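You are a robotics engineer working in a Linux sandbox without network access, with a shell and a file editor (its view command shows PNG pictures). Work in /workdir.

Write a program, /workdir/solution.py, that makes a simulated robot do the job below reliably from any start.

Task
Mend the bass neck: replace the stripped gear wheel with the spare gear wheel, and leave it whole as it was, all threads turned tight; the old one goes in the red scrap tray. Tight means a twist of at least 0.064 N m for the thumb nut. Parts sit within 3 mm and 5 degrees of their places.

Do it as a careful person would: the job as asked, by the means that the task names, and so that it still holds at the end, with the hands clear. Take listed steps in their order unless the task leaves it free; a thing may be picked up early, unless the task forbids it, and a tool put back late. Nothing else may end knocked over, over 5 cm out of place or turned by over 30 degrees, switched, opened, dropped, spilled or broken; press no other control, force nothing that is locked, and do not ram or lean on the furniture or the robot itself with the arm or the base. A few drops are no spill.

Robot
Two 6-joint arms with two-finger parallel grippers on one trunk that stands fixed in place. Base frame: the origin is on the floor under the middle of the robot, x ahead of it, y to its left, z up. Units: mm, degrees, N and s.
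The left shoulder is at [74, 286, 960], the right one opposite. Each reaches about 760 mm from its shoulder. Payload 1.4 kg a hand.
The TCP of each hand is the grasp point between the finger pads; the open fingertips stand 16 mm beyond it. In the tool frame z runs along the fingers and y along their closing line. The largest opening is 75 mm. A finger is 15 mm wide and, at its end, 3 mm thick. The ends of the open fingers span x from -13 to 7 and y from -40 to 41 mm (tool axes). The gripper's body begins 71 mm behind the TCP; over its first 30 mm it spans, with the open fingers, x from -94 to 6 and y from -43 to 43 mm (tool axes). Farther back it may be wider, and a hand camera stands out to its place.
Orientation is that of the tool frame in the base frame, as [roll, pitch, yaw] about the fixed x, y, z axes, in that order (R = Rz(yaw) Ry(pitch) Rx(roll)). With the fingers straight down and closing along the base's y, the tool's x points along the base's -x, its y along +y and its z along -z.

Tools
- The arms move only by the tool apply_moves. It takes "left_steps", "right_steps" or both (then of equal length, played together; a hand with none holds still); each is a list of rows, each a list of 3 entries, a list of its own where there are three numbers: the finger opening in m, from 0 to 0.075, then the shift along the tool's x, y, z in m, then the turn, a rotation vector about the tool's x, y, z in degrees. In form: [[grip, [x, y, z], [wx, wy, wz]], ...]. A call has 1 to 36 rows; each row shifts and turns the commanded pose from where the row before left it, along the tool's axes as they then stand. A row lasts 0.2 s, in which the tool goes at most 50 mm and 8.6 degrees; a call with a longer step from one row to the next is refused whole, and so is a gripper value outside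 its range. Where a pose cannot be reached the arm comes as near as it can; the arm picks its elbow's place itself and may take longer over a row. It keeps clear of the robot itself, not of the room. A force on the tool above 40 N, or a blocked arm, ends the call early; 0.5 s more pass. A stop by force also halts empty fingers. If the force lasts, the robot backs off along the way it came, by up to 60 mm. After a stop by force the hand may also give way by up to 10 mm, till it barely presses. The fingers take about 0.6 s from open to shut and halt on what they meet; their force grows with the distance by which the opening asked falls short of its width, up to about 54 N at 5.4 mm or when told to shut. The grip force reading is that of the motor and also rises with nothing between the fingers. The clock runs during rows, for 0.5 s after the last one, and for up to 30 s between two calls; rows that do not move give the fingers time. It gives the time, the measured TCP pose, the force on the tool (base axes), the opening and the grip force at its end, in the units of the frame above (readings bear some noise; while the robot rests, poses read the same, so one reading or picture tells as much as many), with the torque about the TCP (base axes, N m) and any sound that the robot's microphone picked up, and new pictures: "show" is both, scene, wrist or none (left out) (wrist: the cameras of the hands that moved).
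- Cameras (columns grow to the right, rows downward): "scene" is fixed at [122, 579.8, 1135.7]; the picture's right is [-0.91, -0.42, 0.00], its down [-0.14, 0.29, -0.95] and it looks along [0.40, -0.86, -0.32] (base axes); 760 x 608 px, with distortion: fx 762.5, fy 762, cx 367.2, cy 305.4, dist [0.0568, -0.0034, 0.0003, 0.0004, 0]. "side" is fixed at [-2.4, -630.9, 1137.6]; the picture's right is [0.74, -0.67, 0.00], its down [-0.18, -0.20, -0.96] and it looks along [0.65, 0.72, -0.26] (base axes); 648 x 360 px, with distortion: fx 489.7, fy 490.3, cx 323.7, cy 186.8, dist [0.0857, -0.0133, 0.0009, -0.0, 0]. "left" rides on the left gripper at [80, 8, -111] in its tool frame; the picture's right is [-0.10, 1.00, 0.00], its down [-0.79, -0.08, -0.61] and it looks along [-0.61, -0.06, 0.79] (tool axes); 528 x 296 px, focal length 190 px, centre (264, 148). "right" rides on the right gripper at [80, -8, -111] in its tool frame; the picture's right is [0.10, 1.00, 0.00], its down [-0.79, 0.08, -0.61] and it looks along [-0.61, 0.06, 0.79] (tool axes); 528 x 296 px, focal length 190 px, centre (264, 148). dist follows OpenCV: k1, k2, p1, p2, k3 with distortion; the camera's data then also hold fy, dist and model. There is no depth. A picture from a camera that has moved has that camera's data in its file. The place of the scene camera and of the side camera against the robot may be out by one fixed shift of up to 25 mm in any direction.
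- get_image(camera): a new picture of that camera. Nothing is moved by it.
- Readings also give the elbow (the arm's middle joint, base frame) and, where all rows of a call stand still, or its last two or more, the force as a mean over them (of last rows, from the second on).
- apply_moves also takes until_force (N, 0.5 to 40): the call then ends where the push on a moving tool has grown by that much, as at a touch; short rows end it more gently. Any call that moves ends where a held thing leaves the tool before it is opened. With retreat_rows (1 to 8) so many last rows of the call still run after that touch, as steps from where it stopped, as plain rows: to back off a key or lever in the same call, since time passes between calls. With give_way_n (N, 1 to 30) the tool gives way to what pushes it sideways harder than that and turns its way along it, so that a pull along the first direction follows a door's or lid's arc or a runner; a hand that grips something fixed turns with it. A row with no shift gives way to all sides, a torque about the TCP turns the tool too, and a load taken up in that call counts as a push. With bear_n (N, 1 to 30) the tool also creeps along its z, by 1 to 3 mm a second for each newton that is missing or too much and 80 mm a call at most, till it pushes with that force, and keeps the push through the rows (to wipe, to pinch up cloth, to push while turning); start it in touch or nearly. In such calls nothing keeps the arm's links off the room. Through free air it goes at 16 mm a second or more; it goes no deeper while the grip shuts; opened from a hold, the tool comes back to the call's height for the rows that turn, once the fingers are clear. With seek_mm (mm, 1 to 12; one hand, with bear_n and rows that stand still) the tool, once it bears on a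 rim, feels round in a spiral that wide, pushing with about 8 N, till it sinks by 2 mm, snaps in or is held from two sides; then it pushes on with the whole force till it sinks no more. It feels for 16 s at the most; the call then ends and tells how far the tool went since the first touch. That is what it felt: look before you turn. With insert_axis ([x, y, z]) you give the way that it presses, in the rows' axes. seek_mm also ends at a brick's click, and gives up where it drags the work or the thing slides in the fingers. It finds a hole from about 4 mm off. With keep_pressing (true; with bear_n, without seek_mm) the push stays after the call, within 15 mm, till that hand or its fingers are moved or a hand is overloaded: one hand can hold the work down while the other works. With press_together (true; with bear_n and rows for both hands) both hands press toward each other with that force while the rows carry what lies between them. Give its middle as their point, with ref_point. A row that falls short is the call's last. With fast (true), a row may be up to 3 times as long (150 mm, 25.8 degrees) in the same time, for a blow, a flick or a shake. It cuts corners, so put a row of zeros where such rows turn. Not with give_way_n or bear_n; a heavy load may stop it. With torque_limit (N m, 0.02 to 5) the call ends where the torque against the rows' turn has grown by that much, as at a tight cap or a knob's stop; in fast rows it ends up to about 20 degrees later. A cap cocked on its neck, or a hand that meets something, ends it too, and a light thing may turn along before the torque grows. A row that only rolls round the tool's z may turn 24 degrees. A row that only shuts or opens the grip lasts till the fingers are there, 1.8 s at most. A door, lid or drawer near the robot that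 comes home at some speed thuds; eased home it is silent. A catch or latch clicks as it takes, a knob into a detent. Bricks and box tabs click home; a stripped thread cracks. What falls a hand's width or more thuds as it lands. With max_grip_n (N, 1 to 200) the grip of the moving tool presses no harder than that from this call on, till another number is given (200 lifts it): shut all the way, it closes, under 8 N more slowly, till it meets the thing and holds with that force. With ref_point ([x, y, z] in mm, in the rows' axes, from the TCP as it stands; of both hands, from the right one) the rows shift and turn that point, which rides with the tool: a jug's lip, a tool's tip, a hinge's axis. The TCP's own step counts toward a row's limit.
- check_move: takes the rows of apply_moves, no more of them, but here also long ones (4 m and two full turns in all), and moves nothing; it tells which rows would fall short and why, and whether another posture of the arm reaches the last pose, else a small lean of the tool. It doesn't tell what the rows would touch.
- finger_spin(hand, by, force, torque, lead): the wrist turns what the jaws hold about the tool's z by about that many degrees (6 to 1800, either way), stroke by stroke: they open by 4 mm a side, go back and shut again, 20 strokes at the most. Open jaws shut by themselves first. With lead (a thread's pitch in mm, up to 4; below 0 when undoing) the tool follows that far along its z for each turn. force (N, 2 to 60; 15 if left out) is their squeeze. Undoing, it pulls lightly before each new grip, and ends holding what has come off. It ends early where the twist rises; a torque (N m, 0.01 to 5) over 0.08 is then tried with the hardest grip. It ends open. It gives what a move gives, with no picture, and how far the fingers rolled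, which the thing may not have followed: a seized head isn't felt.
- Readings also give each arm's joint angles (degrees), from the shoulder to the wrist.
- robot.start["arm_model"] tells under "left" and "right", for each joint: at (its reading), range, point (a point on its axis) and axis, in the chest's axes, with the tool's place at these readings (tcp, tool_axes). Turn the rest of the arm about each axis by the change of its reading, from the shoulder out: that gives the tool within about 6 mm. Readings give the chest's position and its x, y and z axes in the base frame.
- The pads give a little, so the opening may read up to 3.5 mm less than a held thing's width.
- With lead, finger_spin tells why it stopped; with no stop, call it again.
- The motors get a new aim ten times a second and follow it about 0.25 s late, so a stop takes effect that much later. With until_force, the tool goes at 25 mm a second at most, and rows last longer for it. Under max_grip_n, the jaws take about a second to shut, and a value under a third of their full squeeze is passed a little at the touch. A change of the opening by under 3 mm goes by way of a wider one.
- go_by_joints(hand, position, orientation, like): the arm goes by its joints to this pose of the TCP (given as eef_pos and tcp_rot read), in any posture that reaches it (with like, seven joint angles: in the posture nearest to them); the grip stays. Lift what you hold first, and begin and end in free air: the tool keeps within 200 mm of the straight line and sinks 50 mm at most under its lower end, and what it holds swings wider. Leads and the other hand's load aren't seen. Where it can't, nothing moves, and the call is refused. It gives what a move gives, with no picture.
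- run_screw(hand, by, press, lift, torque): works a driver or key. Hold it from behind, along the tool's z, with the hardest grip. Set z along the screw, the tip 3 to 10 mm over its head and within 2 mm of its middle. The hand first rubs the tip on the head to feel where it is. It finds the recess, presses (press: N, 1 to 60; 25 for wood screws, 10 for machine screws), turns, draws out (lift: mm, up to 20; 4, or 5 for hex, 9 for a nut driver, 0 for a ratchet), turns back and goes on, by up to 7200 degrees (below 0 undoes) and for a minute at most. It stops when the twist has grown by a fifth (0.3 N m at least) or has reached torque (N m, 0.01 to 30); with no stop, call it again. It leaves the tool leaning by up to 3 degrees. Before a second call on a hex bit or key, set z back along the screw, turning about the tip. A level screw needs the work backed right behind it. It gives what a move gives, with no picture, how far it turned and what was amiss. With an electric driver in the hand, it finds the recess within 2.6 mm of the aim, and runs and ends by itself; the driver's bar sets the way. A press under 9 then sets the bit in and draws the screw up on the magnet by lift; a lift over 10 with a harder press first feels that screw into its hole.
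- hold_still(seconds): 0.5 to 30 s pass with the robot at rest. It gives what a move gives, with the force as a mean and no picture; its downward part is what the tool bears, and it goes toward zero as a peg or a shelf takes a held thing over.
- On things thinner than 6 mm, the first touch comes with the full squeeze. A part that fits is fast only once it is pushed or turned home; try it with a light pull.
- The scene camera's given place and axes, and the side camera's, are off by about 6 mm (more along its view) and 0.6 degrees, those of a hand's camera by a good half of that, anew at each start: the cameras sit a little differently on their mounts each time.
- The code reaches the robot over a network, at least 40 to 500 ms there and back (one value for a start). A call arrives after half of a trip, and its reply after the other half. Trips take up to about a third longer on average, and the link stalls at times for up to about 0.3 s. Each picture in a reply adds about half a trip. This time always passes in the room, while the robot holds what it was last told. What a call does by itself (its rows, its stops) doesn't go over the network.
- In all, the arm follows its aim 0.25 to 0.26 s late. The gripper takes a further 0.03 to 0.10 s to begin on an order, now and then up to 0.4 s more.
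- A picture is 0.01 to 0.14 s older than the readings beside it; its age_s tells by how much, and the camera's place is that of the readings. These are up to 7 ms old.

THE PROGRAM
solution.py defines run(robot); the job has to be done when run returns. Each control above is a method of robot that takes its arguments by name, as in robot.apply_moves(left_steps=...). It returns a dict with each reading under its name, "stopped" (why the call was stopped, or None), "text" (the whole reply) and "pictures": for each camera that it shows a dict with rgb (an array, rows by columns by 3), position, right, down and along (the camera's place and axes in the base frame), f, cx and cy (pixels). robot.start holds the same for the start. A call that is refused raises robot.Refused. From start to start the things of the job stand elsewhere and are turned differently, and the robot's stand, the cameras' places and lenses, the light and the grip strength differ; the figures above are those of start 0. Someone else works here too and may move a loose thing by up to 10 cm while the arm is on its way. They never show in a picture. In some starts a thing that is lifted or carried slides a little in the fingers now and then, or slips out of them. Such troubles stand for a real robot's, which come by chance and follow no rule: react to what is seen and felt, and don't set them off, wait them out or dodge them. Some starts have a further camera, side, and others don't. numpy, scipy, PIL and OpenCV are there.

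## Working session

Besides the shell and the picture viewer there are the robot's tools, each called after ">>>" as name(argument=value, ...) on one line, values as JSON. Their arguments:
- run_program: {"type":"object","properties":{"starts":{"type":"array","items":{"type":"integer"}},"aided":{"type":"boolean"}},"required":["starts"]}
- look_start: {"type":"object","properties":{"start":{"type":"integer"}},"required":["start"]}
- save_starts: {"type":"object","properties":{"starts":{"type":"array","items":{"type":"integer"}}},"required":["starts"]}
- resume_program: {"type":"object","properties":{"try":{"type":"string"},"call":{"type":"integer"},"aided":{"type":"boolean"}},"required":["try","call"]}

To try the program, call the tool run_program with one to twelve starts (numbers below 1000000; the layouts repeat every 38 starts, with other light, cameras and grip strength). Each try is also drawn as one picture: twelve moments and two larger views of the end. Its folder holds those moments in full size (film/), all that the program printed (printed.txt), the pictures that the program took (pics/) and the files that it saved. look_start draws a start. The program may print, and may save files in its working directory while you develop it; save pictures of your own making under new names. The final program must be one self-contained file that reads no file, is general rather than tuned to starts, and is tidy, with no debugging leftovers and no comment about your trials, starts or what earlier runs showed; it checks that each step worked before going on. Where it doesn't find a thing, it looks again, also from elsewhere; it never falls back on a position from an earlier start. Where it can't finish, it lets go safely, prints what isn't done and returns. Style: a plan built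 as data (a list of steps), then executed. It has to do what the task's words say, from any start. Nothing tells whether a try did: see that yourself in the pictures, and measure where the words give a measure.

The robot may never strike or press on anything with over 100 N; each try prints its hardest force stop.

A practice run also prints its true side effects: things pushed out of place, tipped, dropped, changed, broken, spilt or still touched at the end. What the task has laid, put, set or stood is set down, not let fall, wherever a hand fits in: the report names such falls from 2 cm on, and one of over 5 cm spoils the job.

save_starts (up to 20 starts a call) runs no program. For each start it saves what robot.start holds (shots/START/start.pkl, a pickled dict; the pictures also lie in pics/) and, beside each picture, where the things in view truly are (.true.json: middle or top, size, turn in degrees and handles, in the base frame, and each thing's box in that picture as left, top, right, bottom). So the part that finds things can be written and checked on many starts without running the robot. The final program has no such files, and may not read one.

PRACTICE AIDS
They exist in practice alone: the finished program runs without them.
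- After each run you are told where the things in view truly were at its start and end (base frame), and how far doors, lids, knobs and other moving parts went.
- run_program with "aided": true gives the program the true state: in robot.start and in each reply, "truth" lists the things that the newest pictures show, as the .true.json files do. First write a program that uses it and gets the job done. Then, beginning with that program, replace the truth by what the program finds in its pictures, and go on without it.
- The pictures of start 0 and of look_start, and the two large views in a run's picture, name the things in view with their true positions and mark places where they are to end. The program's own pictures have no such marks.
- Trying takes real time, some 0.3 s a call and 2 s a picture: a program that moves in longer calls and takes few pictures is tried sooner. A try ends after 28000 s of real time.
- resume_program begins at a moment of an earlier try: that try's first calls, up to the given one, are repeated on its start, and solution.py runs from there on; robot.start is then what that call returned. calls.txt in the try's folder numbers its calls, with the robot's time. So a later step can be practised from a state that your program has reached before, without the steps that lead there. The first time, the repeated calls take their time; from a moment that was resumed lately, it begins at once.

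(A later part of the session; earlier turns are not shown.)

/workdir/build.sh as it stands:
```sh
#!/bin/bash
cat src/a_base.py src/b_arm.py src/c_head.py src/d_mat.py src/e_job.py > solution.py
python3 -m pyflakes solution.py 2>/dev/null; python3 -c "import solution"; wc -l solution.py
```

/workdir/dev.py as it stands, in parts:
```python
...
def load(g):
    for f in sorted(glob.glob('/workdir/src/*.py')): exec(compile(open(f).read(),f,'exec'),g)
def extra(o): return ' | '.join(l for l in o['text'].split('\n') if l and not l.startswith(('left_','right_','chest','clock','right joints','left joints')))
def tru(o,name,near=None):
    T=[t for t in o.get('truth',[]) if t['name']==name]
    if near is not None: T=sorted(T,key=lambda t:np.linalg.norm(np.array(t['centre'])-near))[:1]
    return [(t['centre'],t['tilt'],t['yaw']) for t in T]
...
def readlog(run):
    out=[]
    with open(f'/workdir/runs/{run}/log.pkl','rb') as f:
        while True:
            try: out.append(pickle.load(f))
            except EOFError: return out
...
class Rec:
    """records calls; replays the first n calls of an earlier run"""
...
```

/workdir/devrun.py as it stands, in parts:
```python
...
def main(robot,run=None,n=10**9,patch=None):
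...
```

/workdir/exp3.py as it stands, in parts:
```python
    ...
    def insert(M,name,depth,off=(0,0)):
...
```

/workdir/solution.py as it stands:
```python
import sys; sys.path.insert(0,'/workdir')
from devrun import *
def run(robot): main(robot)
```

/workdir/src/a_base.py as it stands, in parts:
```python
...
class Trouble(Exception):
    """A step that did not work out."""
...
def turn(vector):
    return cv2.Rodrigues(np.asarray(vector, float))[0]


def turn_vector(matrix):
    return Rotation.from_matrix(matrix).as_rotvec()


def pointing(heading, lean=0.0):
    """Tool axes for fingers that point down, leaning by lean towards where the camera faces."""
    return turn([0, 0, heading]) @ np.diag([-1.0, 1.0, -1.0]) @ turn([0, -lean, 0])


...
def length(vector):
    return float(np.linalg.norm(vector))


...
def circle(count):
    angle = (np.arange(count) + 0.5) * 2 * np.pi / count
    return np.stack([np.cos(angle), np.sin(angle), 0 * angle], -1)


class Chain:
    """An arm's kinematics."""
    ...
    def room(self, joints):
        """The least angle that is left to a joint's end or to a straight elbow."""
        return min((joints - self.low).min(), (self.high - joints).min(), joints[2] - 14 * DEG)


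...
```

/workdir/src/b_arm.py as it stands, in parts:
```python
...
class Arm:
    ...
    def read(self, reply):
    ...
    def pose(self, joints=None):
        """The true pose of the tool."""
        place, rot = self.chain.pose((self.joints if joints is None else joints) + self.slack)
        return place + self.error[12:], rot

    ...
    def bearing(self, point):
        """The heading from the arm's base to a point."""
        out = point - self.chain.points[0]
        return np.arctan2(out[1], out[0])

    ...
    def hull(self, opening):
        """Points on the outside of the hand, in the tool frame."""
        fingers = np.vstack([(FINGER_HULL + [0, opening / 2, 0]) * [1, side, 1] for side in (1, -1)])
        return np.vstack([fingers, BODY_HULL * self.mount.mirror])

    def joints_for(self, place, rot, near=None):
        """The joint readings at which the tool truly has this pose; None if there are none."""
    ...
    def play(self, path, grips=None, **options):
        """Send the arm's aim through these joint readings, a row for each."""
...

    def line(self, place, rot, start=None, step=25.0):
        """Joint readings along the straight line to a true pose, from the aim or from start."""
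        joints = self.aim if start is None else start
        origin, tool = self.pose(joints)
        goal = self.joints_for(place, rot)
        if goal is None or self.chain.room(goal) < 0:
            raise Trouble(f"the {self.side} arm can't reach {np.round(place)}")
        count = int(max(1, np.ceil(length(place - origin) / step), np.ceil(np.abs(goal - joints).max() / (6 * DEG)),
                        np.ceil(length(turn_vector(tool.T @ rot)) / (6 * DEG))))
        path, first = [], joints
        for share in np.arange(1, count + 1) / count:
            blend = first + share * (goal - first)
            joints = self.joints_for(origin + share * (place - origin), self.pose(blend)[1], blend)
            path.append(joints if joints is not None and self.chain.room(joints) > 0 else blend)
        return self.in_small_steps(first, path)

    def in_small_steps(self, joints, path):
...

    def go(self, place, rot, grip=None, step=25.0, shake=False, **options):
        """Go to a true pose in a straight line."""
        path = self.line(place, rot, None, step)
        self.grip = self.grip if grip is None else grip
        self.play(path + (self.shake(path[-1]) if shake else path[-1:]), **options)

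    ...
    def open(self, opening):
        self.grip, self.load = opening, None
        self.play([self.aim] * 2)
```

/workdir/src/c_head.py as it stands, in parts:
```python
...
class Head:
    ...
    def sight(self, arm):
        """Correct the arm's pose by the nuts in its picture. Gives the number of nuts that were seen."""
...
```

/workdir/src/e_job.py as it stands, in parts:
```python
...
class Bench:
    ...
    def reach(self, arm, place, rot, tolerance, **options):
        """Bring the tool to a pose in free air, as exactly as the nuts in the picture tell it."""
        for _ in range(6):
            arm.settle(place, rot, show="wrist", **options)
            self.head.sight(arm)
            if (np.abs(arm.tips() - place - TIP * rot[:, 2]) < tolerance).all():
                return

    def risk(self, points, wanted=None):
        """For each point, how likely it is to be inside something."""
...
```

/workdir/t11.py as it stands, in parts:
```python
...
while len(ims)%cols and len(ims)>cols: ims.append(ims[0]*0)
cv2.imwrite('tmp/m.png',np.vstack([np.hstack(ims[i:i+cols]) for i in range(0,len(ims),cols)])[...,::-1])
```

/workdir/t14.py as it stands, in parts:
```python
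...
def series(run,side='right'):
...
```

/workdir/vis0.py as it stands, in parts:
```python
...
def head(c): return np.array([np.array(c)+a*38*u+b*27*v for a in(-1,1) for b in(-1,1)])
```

View /workdir/runs/019_start33/film.png

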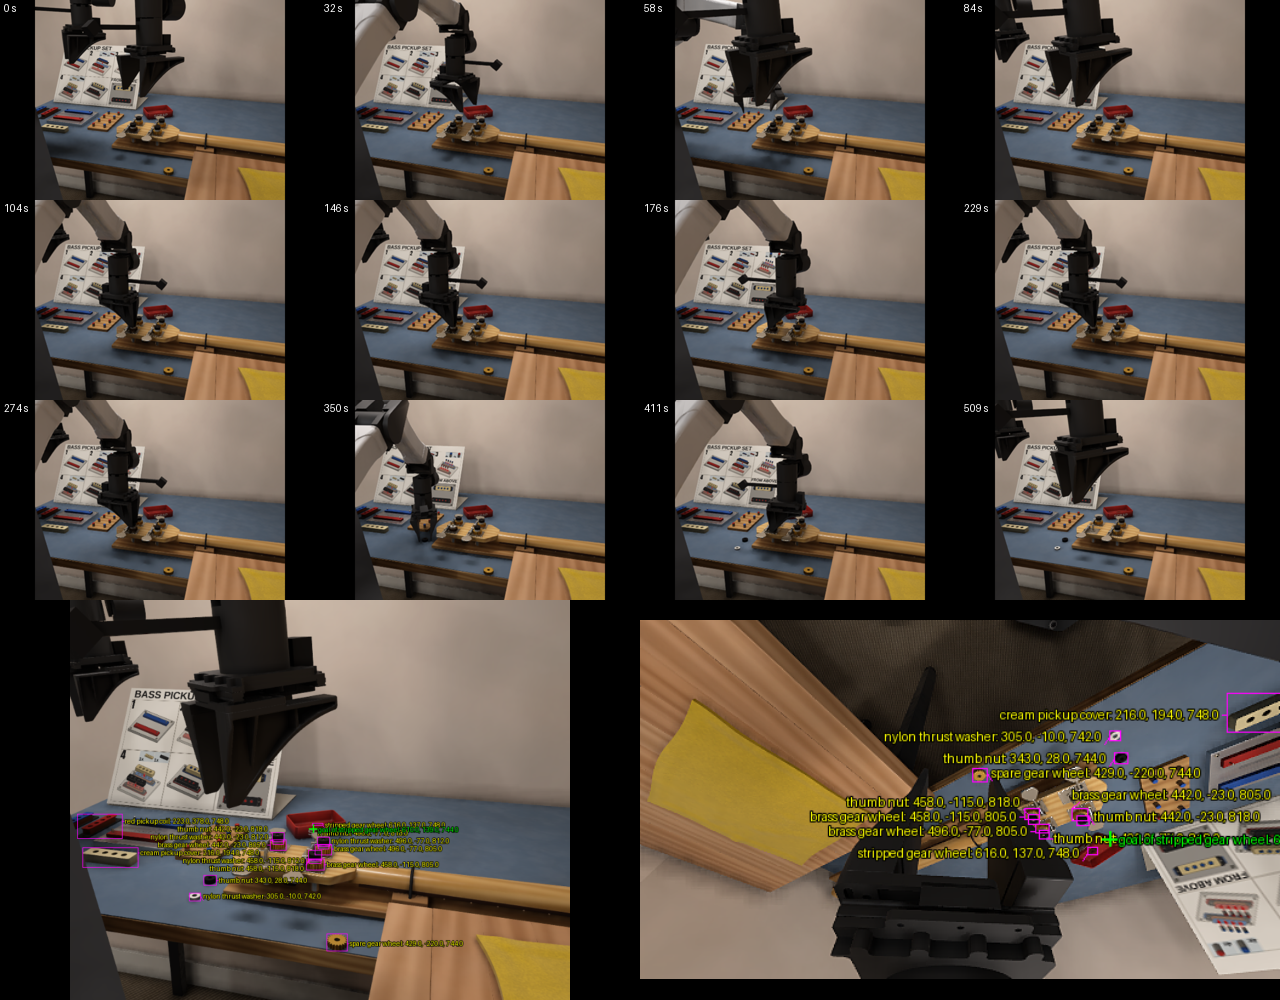

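```bash
cd /workdir; cat > t15.py <<'EOF'
import sys; from devrun import *
j=main(None,'019_start33',n=151); g=G; DEG=g['DEG']; SP=g['SPARE']
pt=j.places[SP]; print('spare',pt,'work',j.head.work,len(j.space.views))
arm=j.right
margins = np.array([(x, y, z) for x, y in ((6, 0), (-6, 0), (0, 6), (0, -6)) for z in (2, 25, 50)])
for roll in range(-105,106,15):
    h=arm.bearing(pt)+roll*DEG; rot=g['pointing'](h); place=pt+[0,0,16]
    P=place+(arm.hull(43)@rot.T)[:,None]+margins; r=j.risk(P,SP)
    print(roll,'h%.0f'%(h/DEG),'%.1f'%r.sum(),np.round(r.sum(1)).astype(int))
ims=[]
for z in (2,20,45,70,100,140):
    line=np.arange(-150,151,1.0); P=pt+np.stack(np.meshgrid(line,-line,z),-1)[:,:,0]
    im=(255*(1-j.risk(P,SP))).astype(np.uint8); cv2.circle(im,(150,150),12,128,1); cv2.putText(im,str(z),(5,20),0,.7,128,2); ims.append(im)
cv2.imwrite('tmp/m.png',np.vstack([np.hstack(ims[:3]),np.hstack(ims[3:])]))
EOF
python3 t15.py | tail -17
```

```text
end of log 152
spare [415.41 -220.58 737.75] work [402.79 -60.13 819.75] 19
-105 h-92 154.2 [ 0  0  0  0  0 10  0  2 12  8 10 12 12 12 12 12  8  8 12  8  0  5  5  5  0  0  0  0  0]
-90 h-77 140.0 [ 0  0  0  0  0  0  0  0 10  8 12 12 12 12 12 12  8  8 12  8  0  5  3  5  0  0  0  0  0]
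-75 h-62 119.3 [ 0  0  0  0  0  0  0  0  0  0 12 12 12 12 12 12  8  8 12  8  0  5  0  5  0  0  0  0  0]
-60 h-47 119.7 [ 0  0  0  0  0  0  0  0  0  0 12 12 12 12 12 12  8  8 12  8  0  5  1  5  0  0  0  0  0]
-45 h-32 119.8 [ 1  0  0  0  0  0  0  0  0  0 12 12 12 12 12 12  8  8 12  4  0  5  0  5  1  0  1  1  1]
-30 h-17 92.0 [ 2  0  0  0  0  0  0  0  0  0 12 12 12  9 12  5  8  8  0  0  0  5  0  0  1  1  1  1  1]
-15 h-2 81.0 [ 2  1  4  0  0  0  0  0  0  0 12 11 12  3 12  0  8  4  0  0  0  5  0  0  1  1  1  1  1]
0 h13 82.8 [ 6  3  8  0  3  0  1  0  0  0 12  5 12  0 12  0  8  0  0  0  1  5  0  1  1  1  1  1  1]
15 h28 83.2 [ 6  3  7  0  5  0  2  0  2  3 10  0 12  0 12  0  8  0  0  0  2  5  0  0  1  1  1  1  1]
30 h43 83.3 [ 8  5 11  1  6  0  6  0  2  4  4  1  6  0  8  0  5  0  0  0  4  4  2  0  1  1  1  1  1]
45 h58 67.8 [10  7 12  3  9  0  8  1  0  6  0  0  0  0  0  0  0  0  0  1  4  0  0  0  1  1  1  1  1]
60 h73 80.2 [12  9 12  4 12  0  8  0  3  4  0  0  0  0  0  0  0  0  1  4  5  0  0  0  1  1  1  1  1]
75 h88 88.2 [12 10 12  8 12  1  8  4  0  2  0  0  0  0  0  0  0  0  2  6  5  0  0  0  1  1  1  1  1]
90 h103 102.2 [12 12 12 11 12  7  8  8  0  0  0  0  0  0  0  0  0  0  0  3  5  0  2  4  1  1  1  1  1]
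105 h118 125.0 [12 12 12 11 12 12  8  8  8  7  0  0  0  0  0  0  0  0  2  5  5  0  4  0  1  1  1  1  1]
```

View /workdir/tmp/m.png

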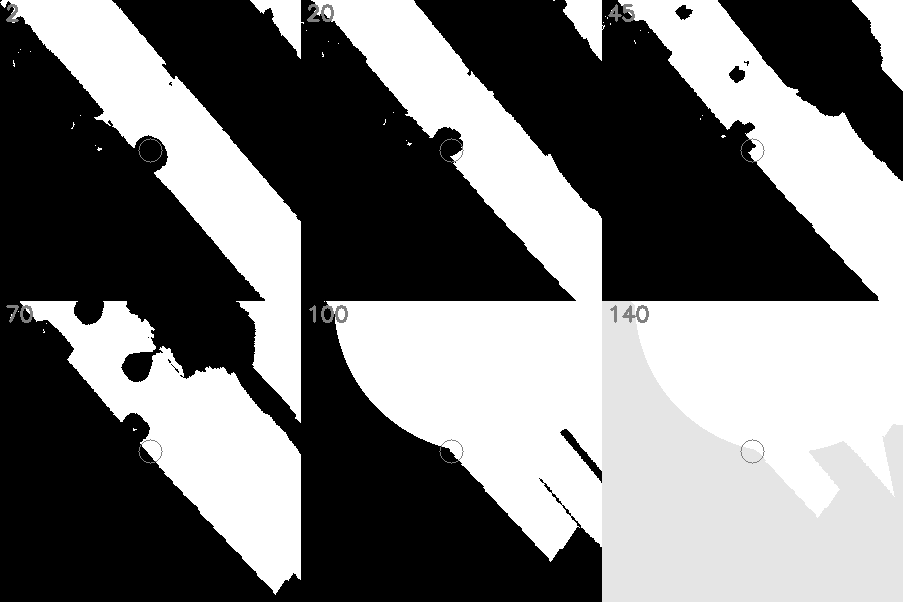

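```bash
cd /workdir; cat > t16.py <<'EOF'
from t14 import *
for run,ns in (('019_start19',(153,156,157,160,161,162)),('019_start17',(172,179,180))):
    S=series(run,'left'); L=readlog(run)
    for s in S:
        if s['n'] in ns: print(s['n'],len(s['path']),'rows t',L[s['n']][2]['clock']-L[s['n']-1][2]['clock'],'cmd',np.degrees(s['path'][-1]),'q',np.degrees(s['q']),extra(L[s['n']][2])[:150])
ch=Chain(L[0][2],'left'); print(np.degrees(ch.low),np.degrees(ch.high))
EOF
python3 t16.py
```

```text
153 10 rows t 2.8999999999999773 cmd [16.69 68.28 38.29 27.48 76.02 -13.12] q [16.82 69.12 37.53 27.94 76.25 -13.01] 
156 20 rows t 11.600000000000023 cmd [29.74 69.29 36.48 28.03 84.95 -5.19] q [29.78 69.90 35.03 28.97 85.08 -5.01] 
157 19 rows t 4.800000000000068 cmd [29.83 78.30 36.49 18.90 84.92 -5.35] q [29.91 78.34 36.43 18.93 85.02 -5.32] 
160 2 rows t 1.2999999999999545 cmd [29.96 81.64 36.82 15.23 84.91 -5.17] q [29.89 81.61 35.08 16.02 84.85 -5.10] 
161 11 rows t 6.7999999999999545 cmd [29.95 75.10 25.65 31.85 84.70 -5.12] q [29.86 77.61 23.75 33.57 84.75 -5.12] 
162 29 rows t 6.5 cmd [41.80 15.94 117.30 35.03 58.28 -63.58] q [41.86 15.98 117.61 34.86 58.48 -63.33] 
172 10 rows t 2.699999999999932 cmd [21.08 57.22 49.45 46.58 112.09 37.88] q [21.09 57.44 50.26 46.08 111.99 37.71] 
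179 2 rows t 1.3999999999999773 cmd [28.36 64.91 61.50 23.01 75.30 -19.28] q [28.20 64.16 61.48 23.14 75.33 -19.30] 
180 11 rows t 5.7000000000000455 cmd [28.34 56.92 51.45 40.61 75.07 -19.32] q [28.24 57.39 52.13 40.30 75.14 -19.24] 
[-148.00 -88.00 2.00 -88.00 2.00 -118.00] [173.00 118.00 175.00 88.00 178.00 118.00]
```

```bash
cd /workdir; mkdir -p old; cp -r src old/src_v1; python3 - <<'EOF'
import re
p='src/b_arm.py'; s=open(p).read()
s=s.replace('''    def line(self, place, rot, start=None, step=25.0):
        """Joint readings along the straight line to a true pose, from the aim or from start."""
        joints = self.aim if start is None else start
        origin, tool = self.pose(joints)
        goal = self.joints_for(place, rot)
        if goal is None or self.chain.room(goal) < 0:
            raise Trouble(f"the {self.side} arm can't reach {np.round(place)}")
        count = int(max(1, np.ceil(length(place - origin) / step), np.ceil(np.abs(goal - joints).max() / (6 * DEG)),
                        np.ceil(length(turn_vector(tool.T @ rot)) / (6 * DEG))))
        path, first = [], joints
        for share in np.arange(1, count + 1) / count:
            blend = first + share * (goal - first)
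            joints = self.joints_for(origin + share * (place - origin), self.pose(blend)[1], blend)
            path.append(joints if joints is not None and self.chain.room(joints) > 0 else blend)
        return self.in_small_steps(first, path)
''','''    def line(self, place, rot, step, arch=0.0):
        """Joint readings from the aim straight to a true pose, with the middle of the way raised by arch."""
        origin, tool = self.pose(self.aim)
        goal, way = self.joints_for(place, rot), length(place - origin)
        if goal is None or self.chain.room(goal) < 0:
            raise Trouble(f"the {self.side} arm can't reach {np.round(place)}")
        count = int(np.ceil(max(1, way / step, np.abs(goal - self.aim).max() / (6 * DEG),
                                length(turn_vector(tool.T @ rot)) / (6 * DEG))))
        path = []
        for share in np.arange(1, count + 1) / count:
            blend = self.aim + share * (goal - self.aim)
            point, rise = origin + share * (place - origin), min(arch, 0.6 * way * min(share, 1 - share))
            choices = (self.joints_for(point + part * rise * UP, self.pose(blend)[1], blend) for part in (1, 0.5, 0))
            path.append(next((joints for joints in choices if joints is not None and self.chain.room(joints) > 0), blend))
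        return self.in_small_steps(self.aim, path)
''')
s=s.replace('''    def go(self, place, rot, grip=None, step=25.0, shake=False, **options):
        """Go to a true pose in a straight line."""
        path = self.line(place, rot, None, step)
''','''    def tremble(self, place, rot, radius=0.0, size=1.3, **options):
        """Creep to a true pose and spiral round it, trembling so that friction doesn't hold the joints back."""
        path = self.line(place, rot, 1.5)
        for k in range(1, int(9 * radius)):
            offset = turn([0, 0, 2.6 * np.sqrt(k)])[:, 0] * np.sqrt(k * radius / 9)
            path.append(self.joints_for(place + offset, rot, path[-1]))
        path += self.line(place, rot, 100.0)[-1:] * 4
        sizes = size * np.minimum(1, np.arange(len(path))[::-1] / 4) * (-1) ** np.arange(len(path))
        self.play(list(path + sizes[:, None] * self.STICKING), **options)

    def go(self, place, rot, grip=None, step=25.0, arch=0.0, shake=False, **options):
        """Go to a true pose in a straight line."""
        path = self.line(place, rot, step, arch)
''')
open(p,'w').write(s)
EOF
cat > exp1.py <<'EOF'
import sys; sys.path.insert(0,'/workdir')
from dev import *
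import dev
# replay the old code up to the call, then go on with the new Arm methods
def run(robot):
    G={}
    for f in sorted(glob.glob('/workdir/old/src_v1/*.py')): exec(compile(open(f).read(),f,'exec'),G)
    N={}; load(N)
    rec=Rec(robot,'019_start19',193); R=G['Repair']; UP=G['UP']
    G['print']=lambda *a:None
    class Done(BaseException): pass
    old=R.set_on_stud
    def set_on_stud(s,part,rot):
        if part.name!='washer': return old(s,part,rot)
        for m in ('line','tremble','go'): setattr(G['Arm'],m,getattr(N['Arm'],m))
        arm=s.right; print('load',arm.load.bottom)
        rng=np.random.default_rng(0)
        for size,off in [(1.3,(0,0)),(1.3,(-1,-1)),(1.3,(-2,-2)),(1.3,(-3,-3)),(1.3,(1,1)),(1.3,(2,2)),(1.3,(1.5,-1.5)),(1.3,(-1.5,1.5)),(1.3,(2.5,-2.5)),(1.3,(-2.5,2.5)),(0.9,(0,0)),(0.9,(1,1)),(0.9,(-3,-3)),(1.7,(0,0)),(1.7,(1,1)),(1.7,(-3,-3))]:
            seated=s.head.work-part.seat*UP-rot@arm.load.bottom; level=seated+(part.seat-1)*UP+np.r_[off,0]
            n0=rec.n; s.reach(arm,level+8*UP,rot,np.array([1,1,3.0])); a=arm.pose()[0]-level; k=rec.n-n0
            arm.tremble(level-6*UP,rot,size=size); b=arm.pose()[0]-level; c=b
            if b[2]>-3:
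                arm.tremble(level-6*UP,rot,3.0,size=size); c=arm.pose()[0]-level
            arm.tremble(level+10*UP,rot,size=size,show='wrist'); d=arm.pose()[0]-level
            print(size,off,k,'hover',a,'down',b,'spiral',c,'up',d,arm.opening,tru(rec.last,'nylon thrust washer',np.array([402,-62,830])),tru(rec.last,'brass gear wheel',np.array([456,-115,805]))[0][0])
        raise Done
    R.set_on_stud=set_on_stud
    try: G['run'](rec)
    except Done: pass
EOF
cp exp1.py solution.py
```

```text
(no output)
```

>>> resume_program(try="019_start19", call=193, aided=true)

```text
start 19: the program ran to its end; ended at 944 s after 63 calls; force stops 0; side effects: neck washer2 is still touched; picture: runs/020_start19/film.png
truly, at the start (base frame, mm): brass gear wheel middle [458.0, -114.0, 805.0], turned 135.0 degrees; nylon thrust washer middle [458.0, -114.0, 812.0], turned 135.0 degrees; brass gear wheel middle [496.0, -76.0, 805.0], turned 135.0 degrees; nylon thrust washer middle [496.0, -76.0, 812.0], turned 135.0 degrees; spare gear wheel middle [631.0, -46.0, 744.0], turned -49.0 degrees; nylon thrust washer middle [404.0, -61.0, 812.0], turned 135.0 degrees; brass gear wheel middle [443.0, -23.0, 805.0], turned 135.0 degrees; nylon thrust washer middle [443.0, -23.0, 812.0], turned 135.0 degrees; thumb nut middle [458.0, -114.0, 818.0], turned 135.0 degrees; thumb nut middle [496.0, -76.0, 818.0], turned 135.0 degrees; thumb nut middle [404.0, -61.0, 818.0], turned 135.0 degrees; thumb nut middle [443.0, -23.0, 818.0], turned 135.0 degrees; stripped gear wheel middle [404.0, -61.0, 805.0], turned 135.0 degrees; red scrap tray top [670.0, 79.0, 744.0], turned -41.0 degrees; leaflet middle [473.0, 452.0, 873.0], turned -45.0 degrees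; red pickup coil middle [223.0, 378.0, 748.0], turned 45.0 degrees
truly, at the end (base frame, mm): brass gear wheel middle [456.0, -115.0, 805.0], turned 135.0 degrees; nylon thrust washer middle [456.0, -115.0, 812.0], turned 135.0 degrees; brass gear wheel middle [494.0, -76.0, 805.0], turned 135.0 degrees; nylon thrust washer middle [494.0, -76.0, 812.0], turned 135.0 degrees; spare gear wheel middle [402.0, -61.0, 805.0], turned 115.0 degrees; nylon thrust washer middle [401.0, -64.0, 835.0], turned 90.0 degrees; brass gear wheel middle [439.0, -23.0, 805.0], turned 163.0 degrees; nylon thrust washer middle [440.0, -23.0, 812.0], turned 151.0 degrees; thumb nut middle [456.0, -115.0, 818.0], turned 135.0 degrees; thumb nut middle [494.0, -77.0, 818.0], turned 135.0 degrees; thumb nut middle [333.0, 19.0, 744.0], turned 84.0 degrees; thumb nut middle [440.0, -23.0, 819.0], turned 137.0 degrees; stripped gear wheel middle [684.0, 75.0, 748.0], turned -15.0 degrees; red scrap tray top [670.0, 79.0, 744.0], turned -41.0 degrees; blue pole magnet middle [371.0, 113.0, 752.0], turned -45.0 degrees; red pole magnet middle [400.0, 143.0, 752.0], turned -45.0 degrees
 12.06] 14.8 [([402.0, -61.0, 836.0], 0, 88.0)] [456.0, -115.0, 805.0]
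1.3 (-2, -2) 1 hover [-0.02 0.39 8.15] down [-0.40 0.96 -4.64] spiral [-0.40 0.96 -4.64] up [-1.60 -0.73 8.28] 14.8 [([399.0, -63.0, 832.0], 0, 88.0)] [456.0, -115.0, 805.0]
1.3 (-3, -3) 1 hover [0.00 0.30 9.06] down [0.90 -0.72 -1.28] spiral [0.83 0.92 -7.17] up [-0.76 -0.74 7.67] 14.8 [([398.0, -64.0, 831.0], 1, 90.0)] [456.0, -115.0, 805.0]
1.3 (1, 1) 1 hover [-0.95 -0.18 7.71] down [1.61 0.69 -0.94] spiral [2.92 1.67 -0.90] up [0.24 0.54 11.51] 14.8 [([404.0, -59.0, 835.0], 1, 90.0)] [456.0, -115.0, 805.0]
1.3 (2, 2) 2 hover [-0.51 0.20 8.87] down [1.04 0.15 -1.11] spiral [3.24 0.73 -1.21] up [-0.24 0.37 11.29] 14.8 [([405.0, -59.0, 835.0], 1, 90.0)] [456.0, -115.0, 805.0]
1.3 (1.5, -1.5) 2 hover [-0.04 0.84 7.85] down [1.98 0.60 -0.87] spiral [2.76 1.30 -0.86] up [-0.05 -0.88 7.25] 14.8 [([404.0, -62.0, 831.0], 0, 90.0)] [456.0, -115.0, 805.0]
1.3 (-1.5, 1.5) 1 hover [-0.48 -0.02 7.94] down [-0.28 -1.47 -6.98] spiral [-0.28 -1.47 -6.98] up [-0.40 0.61 8.78] 14.8 [([401.0, -59.0, 833.0], 0, 90.0)] [456.0, -115.0, 805.0]
1.3 (2.5, -2.5) 1 hover [0.45 0.55 7.04] down [0.39 -1.03 -0.68] spiral [1.66 -0.72 -0.32] up [-0.10 0.56 10.08] 14.8 [([405.0, -63.0, 834.0], 0, 90.0)] [456.0, -115.0, 805.0]
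1.3 (-2.5, 2.5) 1 hover [0.37 -0.29 8.71] down [0.75 0.05 -1.04] spiral [2.52 1.28 -1.04] up [-0.80 -0.31 9.33] 14.8 [([399.0, -58.0, 833.0], 1, 90.0)] [456.0, -115.0, 805.0]
0.9 (0, 0) 1 hover [-0.12 -0.05 7.74] down [-0.75 -0.45 -6.12] spiral [-0.75 -0.45 -6.12] up [-1.94 -0.25 7.73] 14.8 [([402.0, -61.0, 832.0], 1, 90.0)] [456.0, -115.0, 805.0]
0.9 (1, 1) 1 hover [-0.67 -0.79 8.07] down [0.37 0.30 -0.95] spiral [2.17 1.67 -0.96] up [-0.51 -0.03 7.14] 14.8 [([403.0, -60.0, 831.0], 1, 90.0)] [456.0, -115.0, 805.0]
0.9 (-3, -3) 2 hover [0.14 -0.48 5.99] down [-0.16 -0.70 -1.25] spiral [1.45 0.66 -6.60] up [-1.08 -0.57 11.62] 14.8 [([399.0, -64.0, 835.0], 0, 90.0)] [456.0, -115.0, 805.0]
1.7 (0, 0) 1 hover [-0.44 -0.35 9.25] down [1.16 1.29 -0.86] spiral [-0.79 -0.73 -6.76] up [0.19 -0.88 8.38] 14.8 [([403.0, -61.0, 832.0], 1, 90.0)] [456.0, -115.0, 805.0]
1.7 (1, 1) 1 hover [0.25 0.82 7.54] down [-1.53 -0.53 -4.50] spiral [-1.53 -0.53 -4.50] up [0.27 -0.05 9.23] 14.8 [([404.0, -60.0, 833.0], 0, 90.0)] [456.0, -115.0, 805.0]
1.7 (-3, -3) 1 hover [-0.31 -0.13 7.66] down [2.12 0.87 -5.23] spiral [2.12 0.87 -5.23] up [1.23 -0.08 11.32] 14.8 [([401.0, -64.0, 835.0], 1, 90.0)] [456.0, -115.0, 805.0]
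```

```bash
cd /workdir; cat > t17.py <<'EOF'
from t14 import *
for run in ('017_start1','019_start11','019_start17','019_start19','019_start33'):
    S=series(run); X=[];Y=[]
    for a,s in zip(S,S[1:]):
        if 'nut_is_loose' in s['tag'] or 'pick>go' in s['tag']:
            X.append(np.degrees((s['path'][-1]-s['q'])-(a['path'][-1]-a['q']))); Y.append(s['tau']-a['tau'])
    X=np.array(X);Y=np.array(Y)
    print(run,len(X),'k Nm/rad',-(X*Y).sum(0)/(X*X).sum(0)*57.3,'rms lag',X.std(0))
EOF
python3 t17.py
```

```text
017_start1 29 k Nm/rad [-6.01 167.43 91.02 -15.09 66.09 -20.95] rms lag [0.08 0.95 1.50 2.14 0.07 0.19]
019_start11 28 k Nm/rad [-27.34 164.38 113.29 -18.93 37.03 -15.26] rms lag [0.11 1.04 1.38 2.04 0.10 0.20]
019_start17 30 k Nm/rad [-53.54 154.74 86.87 -9.39 13.42 -13.90] rms lag [0.07 0.99 1.39 2.05 0.06 0.13]
019_start19 29 k Nm/rad [71.64 169.05 102.13 -15.48 30.47 -20.11] rms lag [0.08 1.00 1.35 1.99 0.09 0.19]
019_start33 23 k Nm/rad [-97.94 160.04 92.78 -12.00 56.77 -11.74] rms lag [0.11 1.04 1.39 2.12 0.06 0.16]
```

```bash
cd /workdir; python3 - <<'EOF'
s=open('exp1.py').read()
a=s.index("        for size,off in"); b=s.index("        raise Done")
s=s[:a]+'''        for size,off in [(1.5,(0,0)),(1.5,(1,1)),(1.5,(1.5,1.5)),(1.5,(-3,-3)),(1.5,(1.5,-1.5)),(1.5,(-2,2)),(1.5,(2.5,-2.5)),(1.9,(1,1)),(1.9,(1.5,1.5)),(1.9,(1.5,-1.5)),(1.9,(-2.5,2.5))]:
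            seated=s.head.work-part.seat*UP-rot@arm.load.bottom; level=seated+(part.seat-1)*UP+np.r_[off,0]
            s.reach(arm,level+8*UP,rot,np.array([1.5,1.5,3.0])); target=level-6*UP; out=[]
            for radius in (0,1.5,2.5,3.5,3.5):
                arm.tremble(target,rot,radius,size=size,show='wrist'); raw=arm.pose()[0]-level; s.head.sight(arm); b=arm.pose()[0]-level
                out.append('%.1f,%.1f>%.1f,%.1f,%.1f'%(*raw[:2],*b))
                if b[2]<-3: break
                target=target-0.8*np.r_[b[:2],0]
            arm.tremble(level+10*UP,rot,size=size)
            print(size,off,' | '.join(out))
'''+s[b:]
open('exp1.py','w').write(s)
EOF
cp exp1.py solution.py
```

```text
(no output)
```

>>> resume_program(try="019_start19", call=193, aided=true)

```text
start 19: the program ran to its end; ended at 962 s after 64 calls; force stops 0; side effects: neck washer2 is still touched; picture: runs/021_start19/film.png
truly, at the start (base frame, mm): brass gear wheel middle [458.0, -114.0, 805.0], turned 135.0 degrees; nylon thrust washer middle [458.0, -114.0, 812.0], turned 135.0 degrees; brass gear wheel middle [496.0, -76.0, 805.0], turned 135.0 degrees; nylon thrust washer middle [496.0, -76.0, 812.0], turned 135.0 degrees; spare gear wheel middle [631.0, -46.0, 744.0], turned -49.0 degrees; nylon thrust washer middle [404.0, -61.0, 812.0], turned 135.0 degrees; brass gear wheel middle [443.0, -23.0, 805.0], turned 135.0 degrees; nylon thrust washer middle [443.0, -23.0, 812.0], turned 135.0 degrees; thumb nut middle [458.0, -114.0, 818.0], turned 135.0 degrees; thumb nut middle [496.0, -76.0, 818.0], turned 135.0 degrees; thumb nut middle [404.0, -61.0, 818.0], turned 135.0 degrees; thumb nut middle [443.0, -23.0, 818.0], turned 135.0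 degrees; stripped gear wheel middle [404.0, -61.0, 805.0], turned 135.0 degrees; red scrap tray top [670.0, 79.0, 744.0], turned -41.0 degrees; leaflet middle [473.0, 452.0, 873.0], turned -45.0 degrees; red pickup coil middle [223.0, 378.0, 748.0], turned 45.0 degrees
truly, at the end (base frame, mm): brass gear wheel middle [456.0, -115.0, 805.0], turned 135.0 degrees; nylon thrust washer middle [456.0, -115.0, 812.0], turned 135.0 degrees; brass gear wheel middle [494.0, -77.0, 805.0], turned 135.0 degrees; nylon thrust washer middle [494.0, -76.0, 812.0], turned 135.0 degrees; spare gear wheel middle [402.0, -62.0, 805.0], turned 115.0 degrees; nylon thrust washer middle [400.0, -56.0, 835.0], turned 90.0 degrees; brass gear wheel middle [439.0, -23.0, 805.0], turned 163.0 degrees; nylon thrust washer middle [440.0, -23.0, 812.0], turned 151.0 degrees; thumb nut middle [455.0, -115.0, 818.0], turned 135.0 degrees; thumb nut middle [493.0, -77.0, 818.0], turned 135.0 degrees; thumb nut middle [333.0, 19.0, 744.0], turned 84.0 degrees; thumb nut middle [439.0, -23.0, 819.0], turned 137.0 degrees; stripped gear wheel middle [684.0, 75.0, 748.0], turned -15.0 degrees; red scrap tray top [670.0, 79.0, 744.0], turned -41.0 degrees; blue pole magnet middle [371.0, 113.0, 752.0], turned -45.0 degrees; red pole magnet middle [400.0, 143.0, 752.0], turned -45.0 degrees
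load [2.83 0.13 16.03]
1.5 (0, 0) 2.1,-0.5>1.8,0.1,-0.5 | 1.3,0.7>1.8,-0.1,-0.3 | -1.3,-0.0>-1.5,0.5,-4.1
1.5 (1, 1) 1.7,-0.0>1.7,0.1,-0.6 | 1.2,0.9>1.3,0.7,-0.5 | -1.9,-0.4>-1.7,-0.7,-5.1
1.5 (1.5, 1.5) -0.3,-0.9>-0.3,-0.5,-0.7 | 1.5,0.1>1.5,0.6,-0.6 | 0.2,-1.5>0.7,-1.7,-0.5 | 1.5,2.6>1.1,3.2,-0.7 | -3.0,-2.1>-2.7,-2.6,-6.5
1.5 (-3, -3) 0.6,0.5>0.5,-0.0,-0.4 | 1.0,1.3>0.8,1.6,-6.3
1.5 (1.5, -1.5) 1.4,0.2>1.4,-0.1,-0.7 | 2.0,0.2>1.8,0.1,-0.6 | -2.2,0.1>-2.2,0.7,-7.7
1.5 (-2, 2) 1.4,0.4>1.7,-0.4,-0.7 | 0.9,-2.1>0.7,-1.5,-6.1
1.5 (2.5, -2.5) 1.0,0.1>1.2,-0.1,-0.6 | 0.6,2.0>1.0,1.6,-0.7 | -1.2,-0.7>-0.9,-0.9,-0.9 | 1.1,2.4>0.4,2.9,-0.7 | 1.6,-1.0>1.3,-0.9,-0.1
1.9 (1, 1) 1.2,1.3>1.2,0.6,-0.8 | 1.7,0.5>1.0,1.0,-0.8 | 1.4,0.0>2.2,-0.9,-1.0 | -3.1,-1.5>-2.6,-1.4,-10.0
1.9 (1.5, 1.5) 0.8,-0.8>0.2,-0.2,-1.0 | 0.8,0.5>1.3,-0.2,-0.9 | -1.9,-1.6>-2.2,-1.7,-7.8
1.9 (1.5, -1.5) 2.1,0.8>2.2,0.6,-1.1 | -0.6,1.5>0.0,0.6,-1.0 | -2.4,1.3>-2.4,1.7,-3.9
1.9 (-2.5, 2.5) 1.4,2.0>1.3,2.0,-1.2 | -0.6,0.2>-0.6,0.5,-0.9 | 0.1,-2.6>0.4,-3.0,-7.3
```

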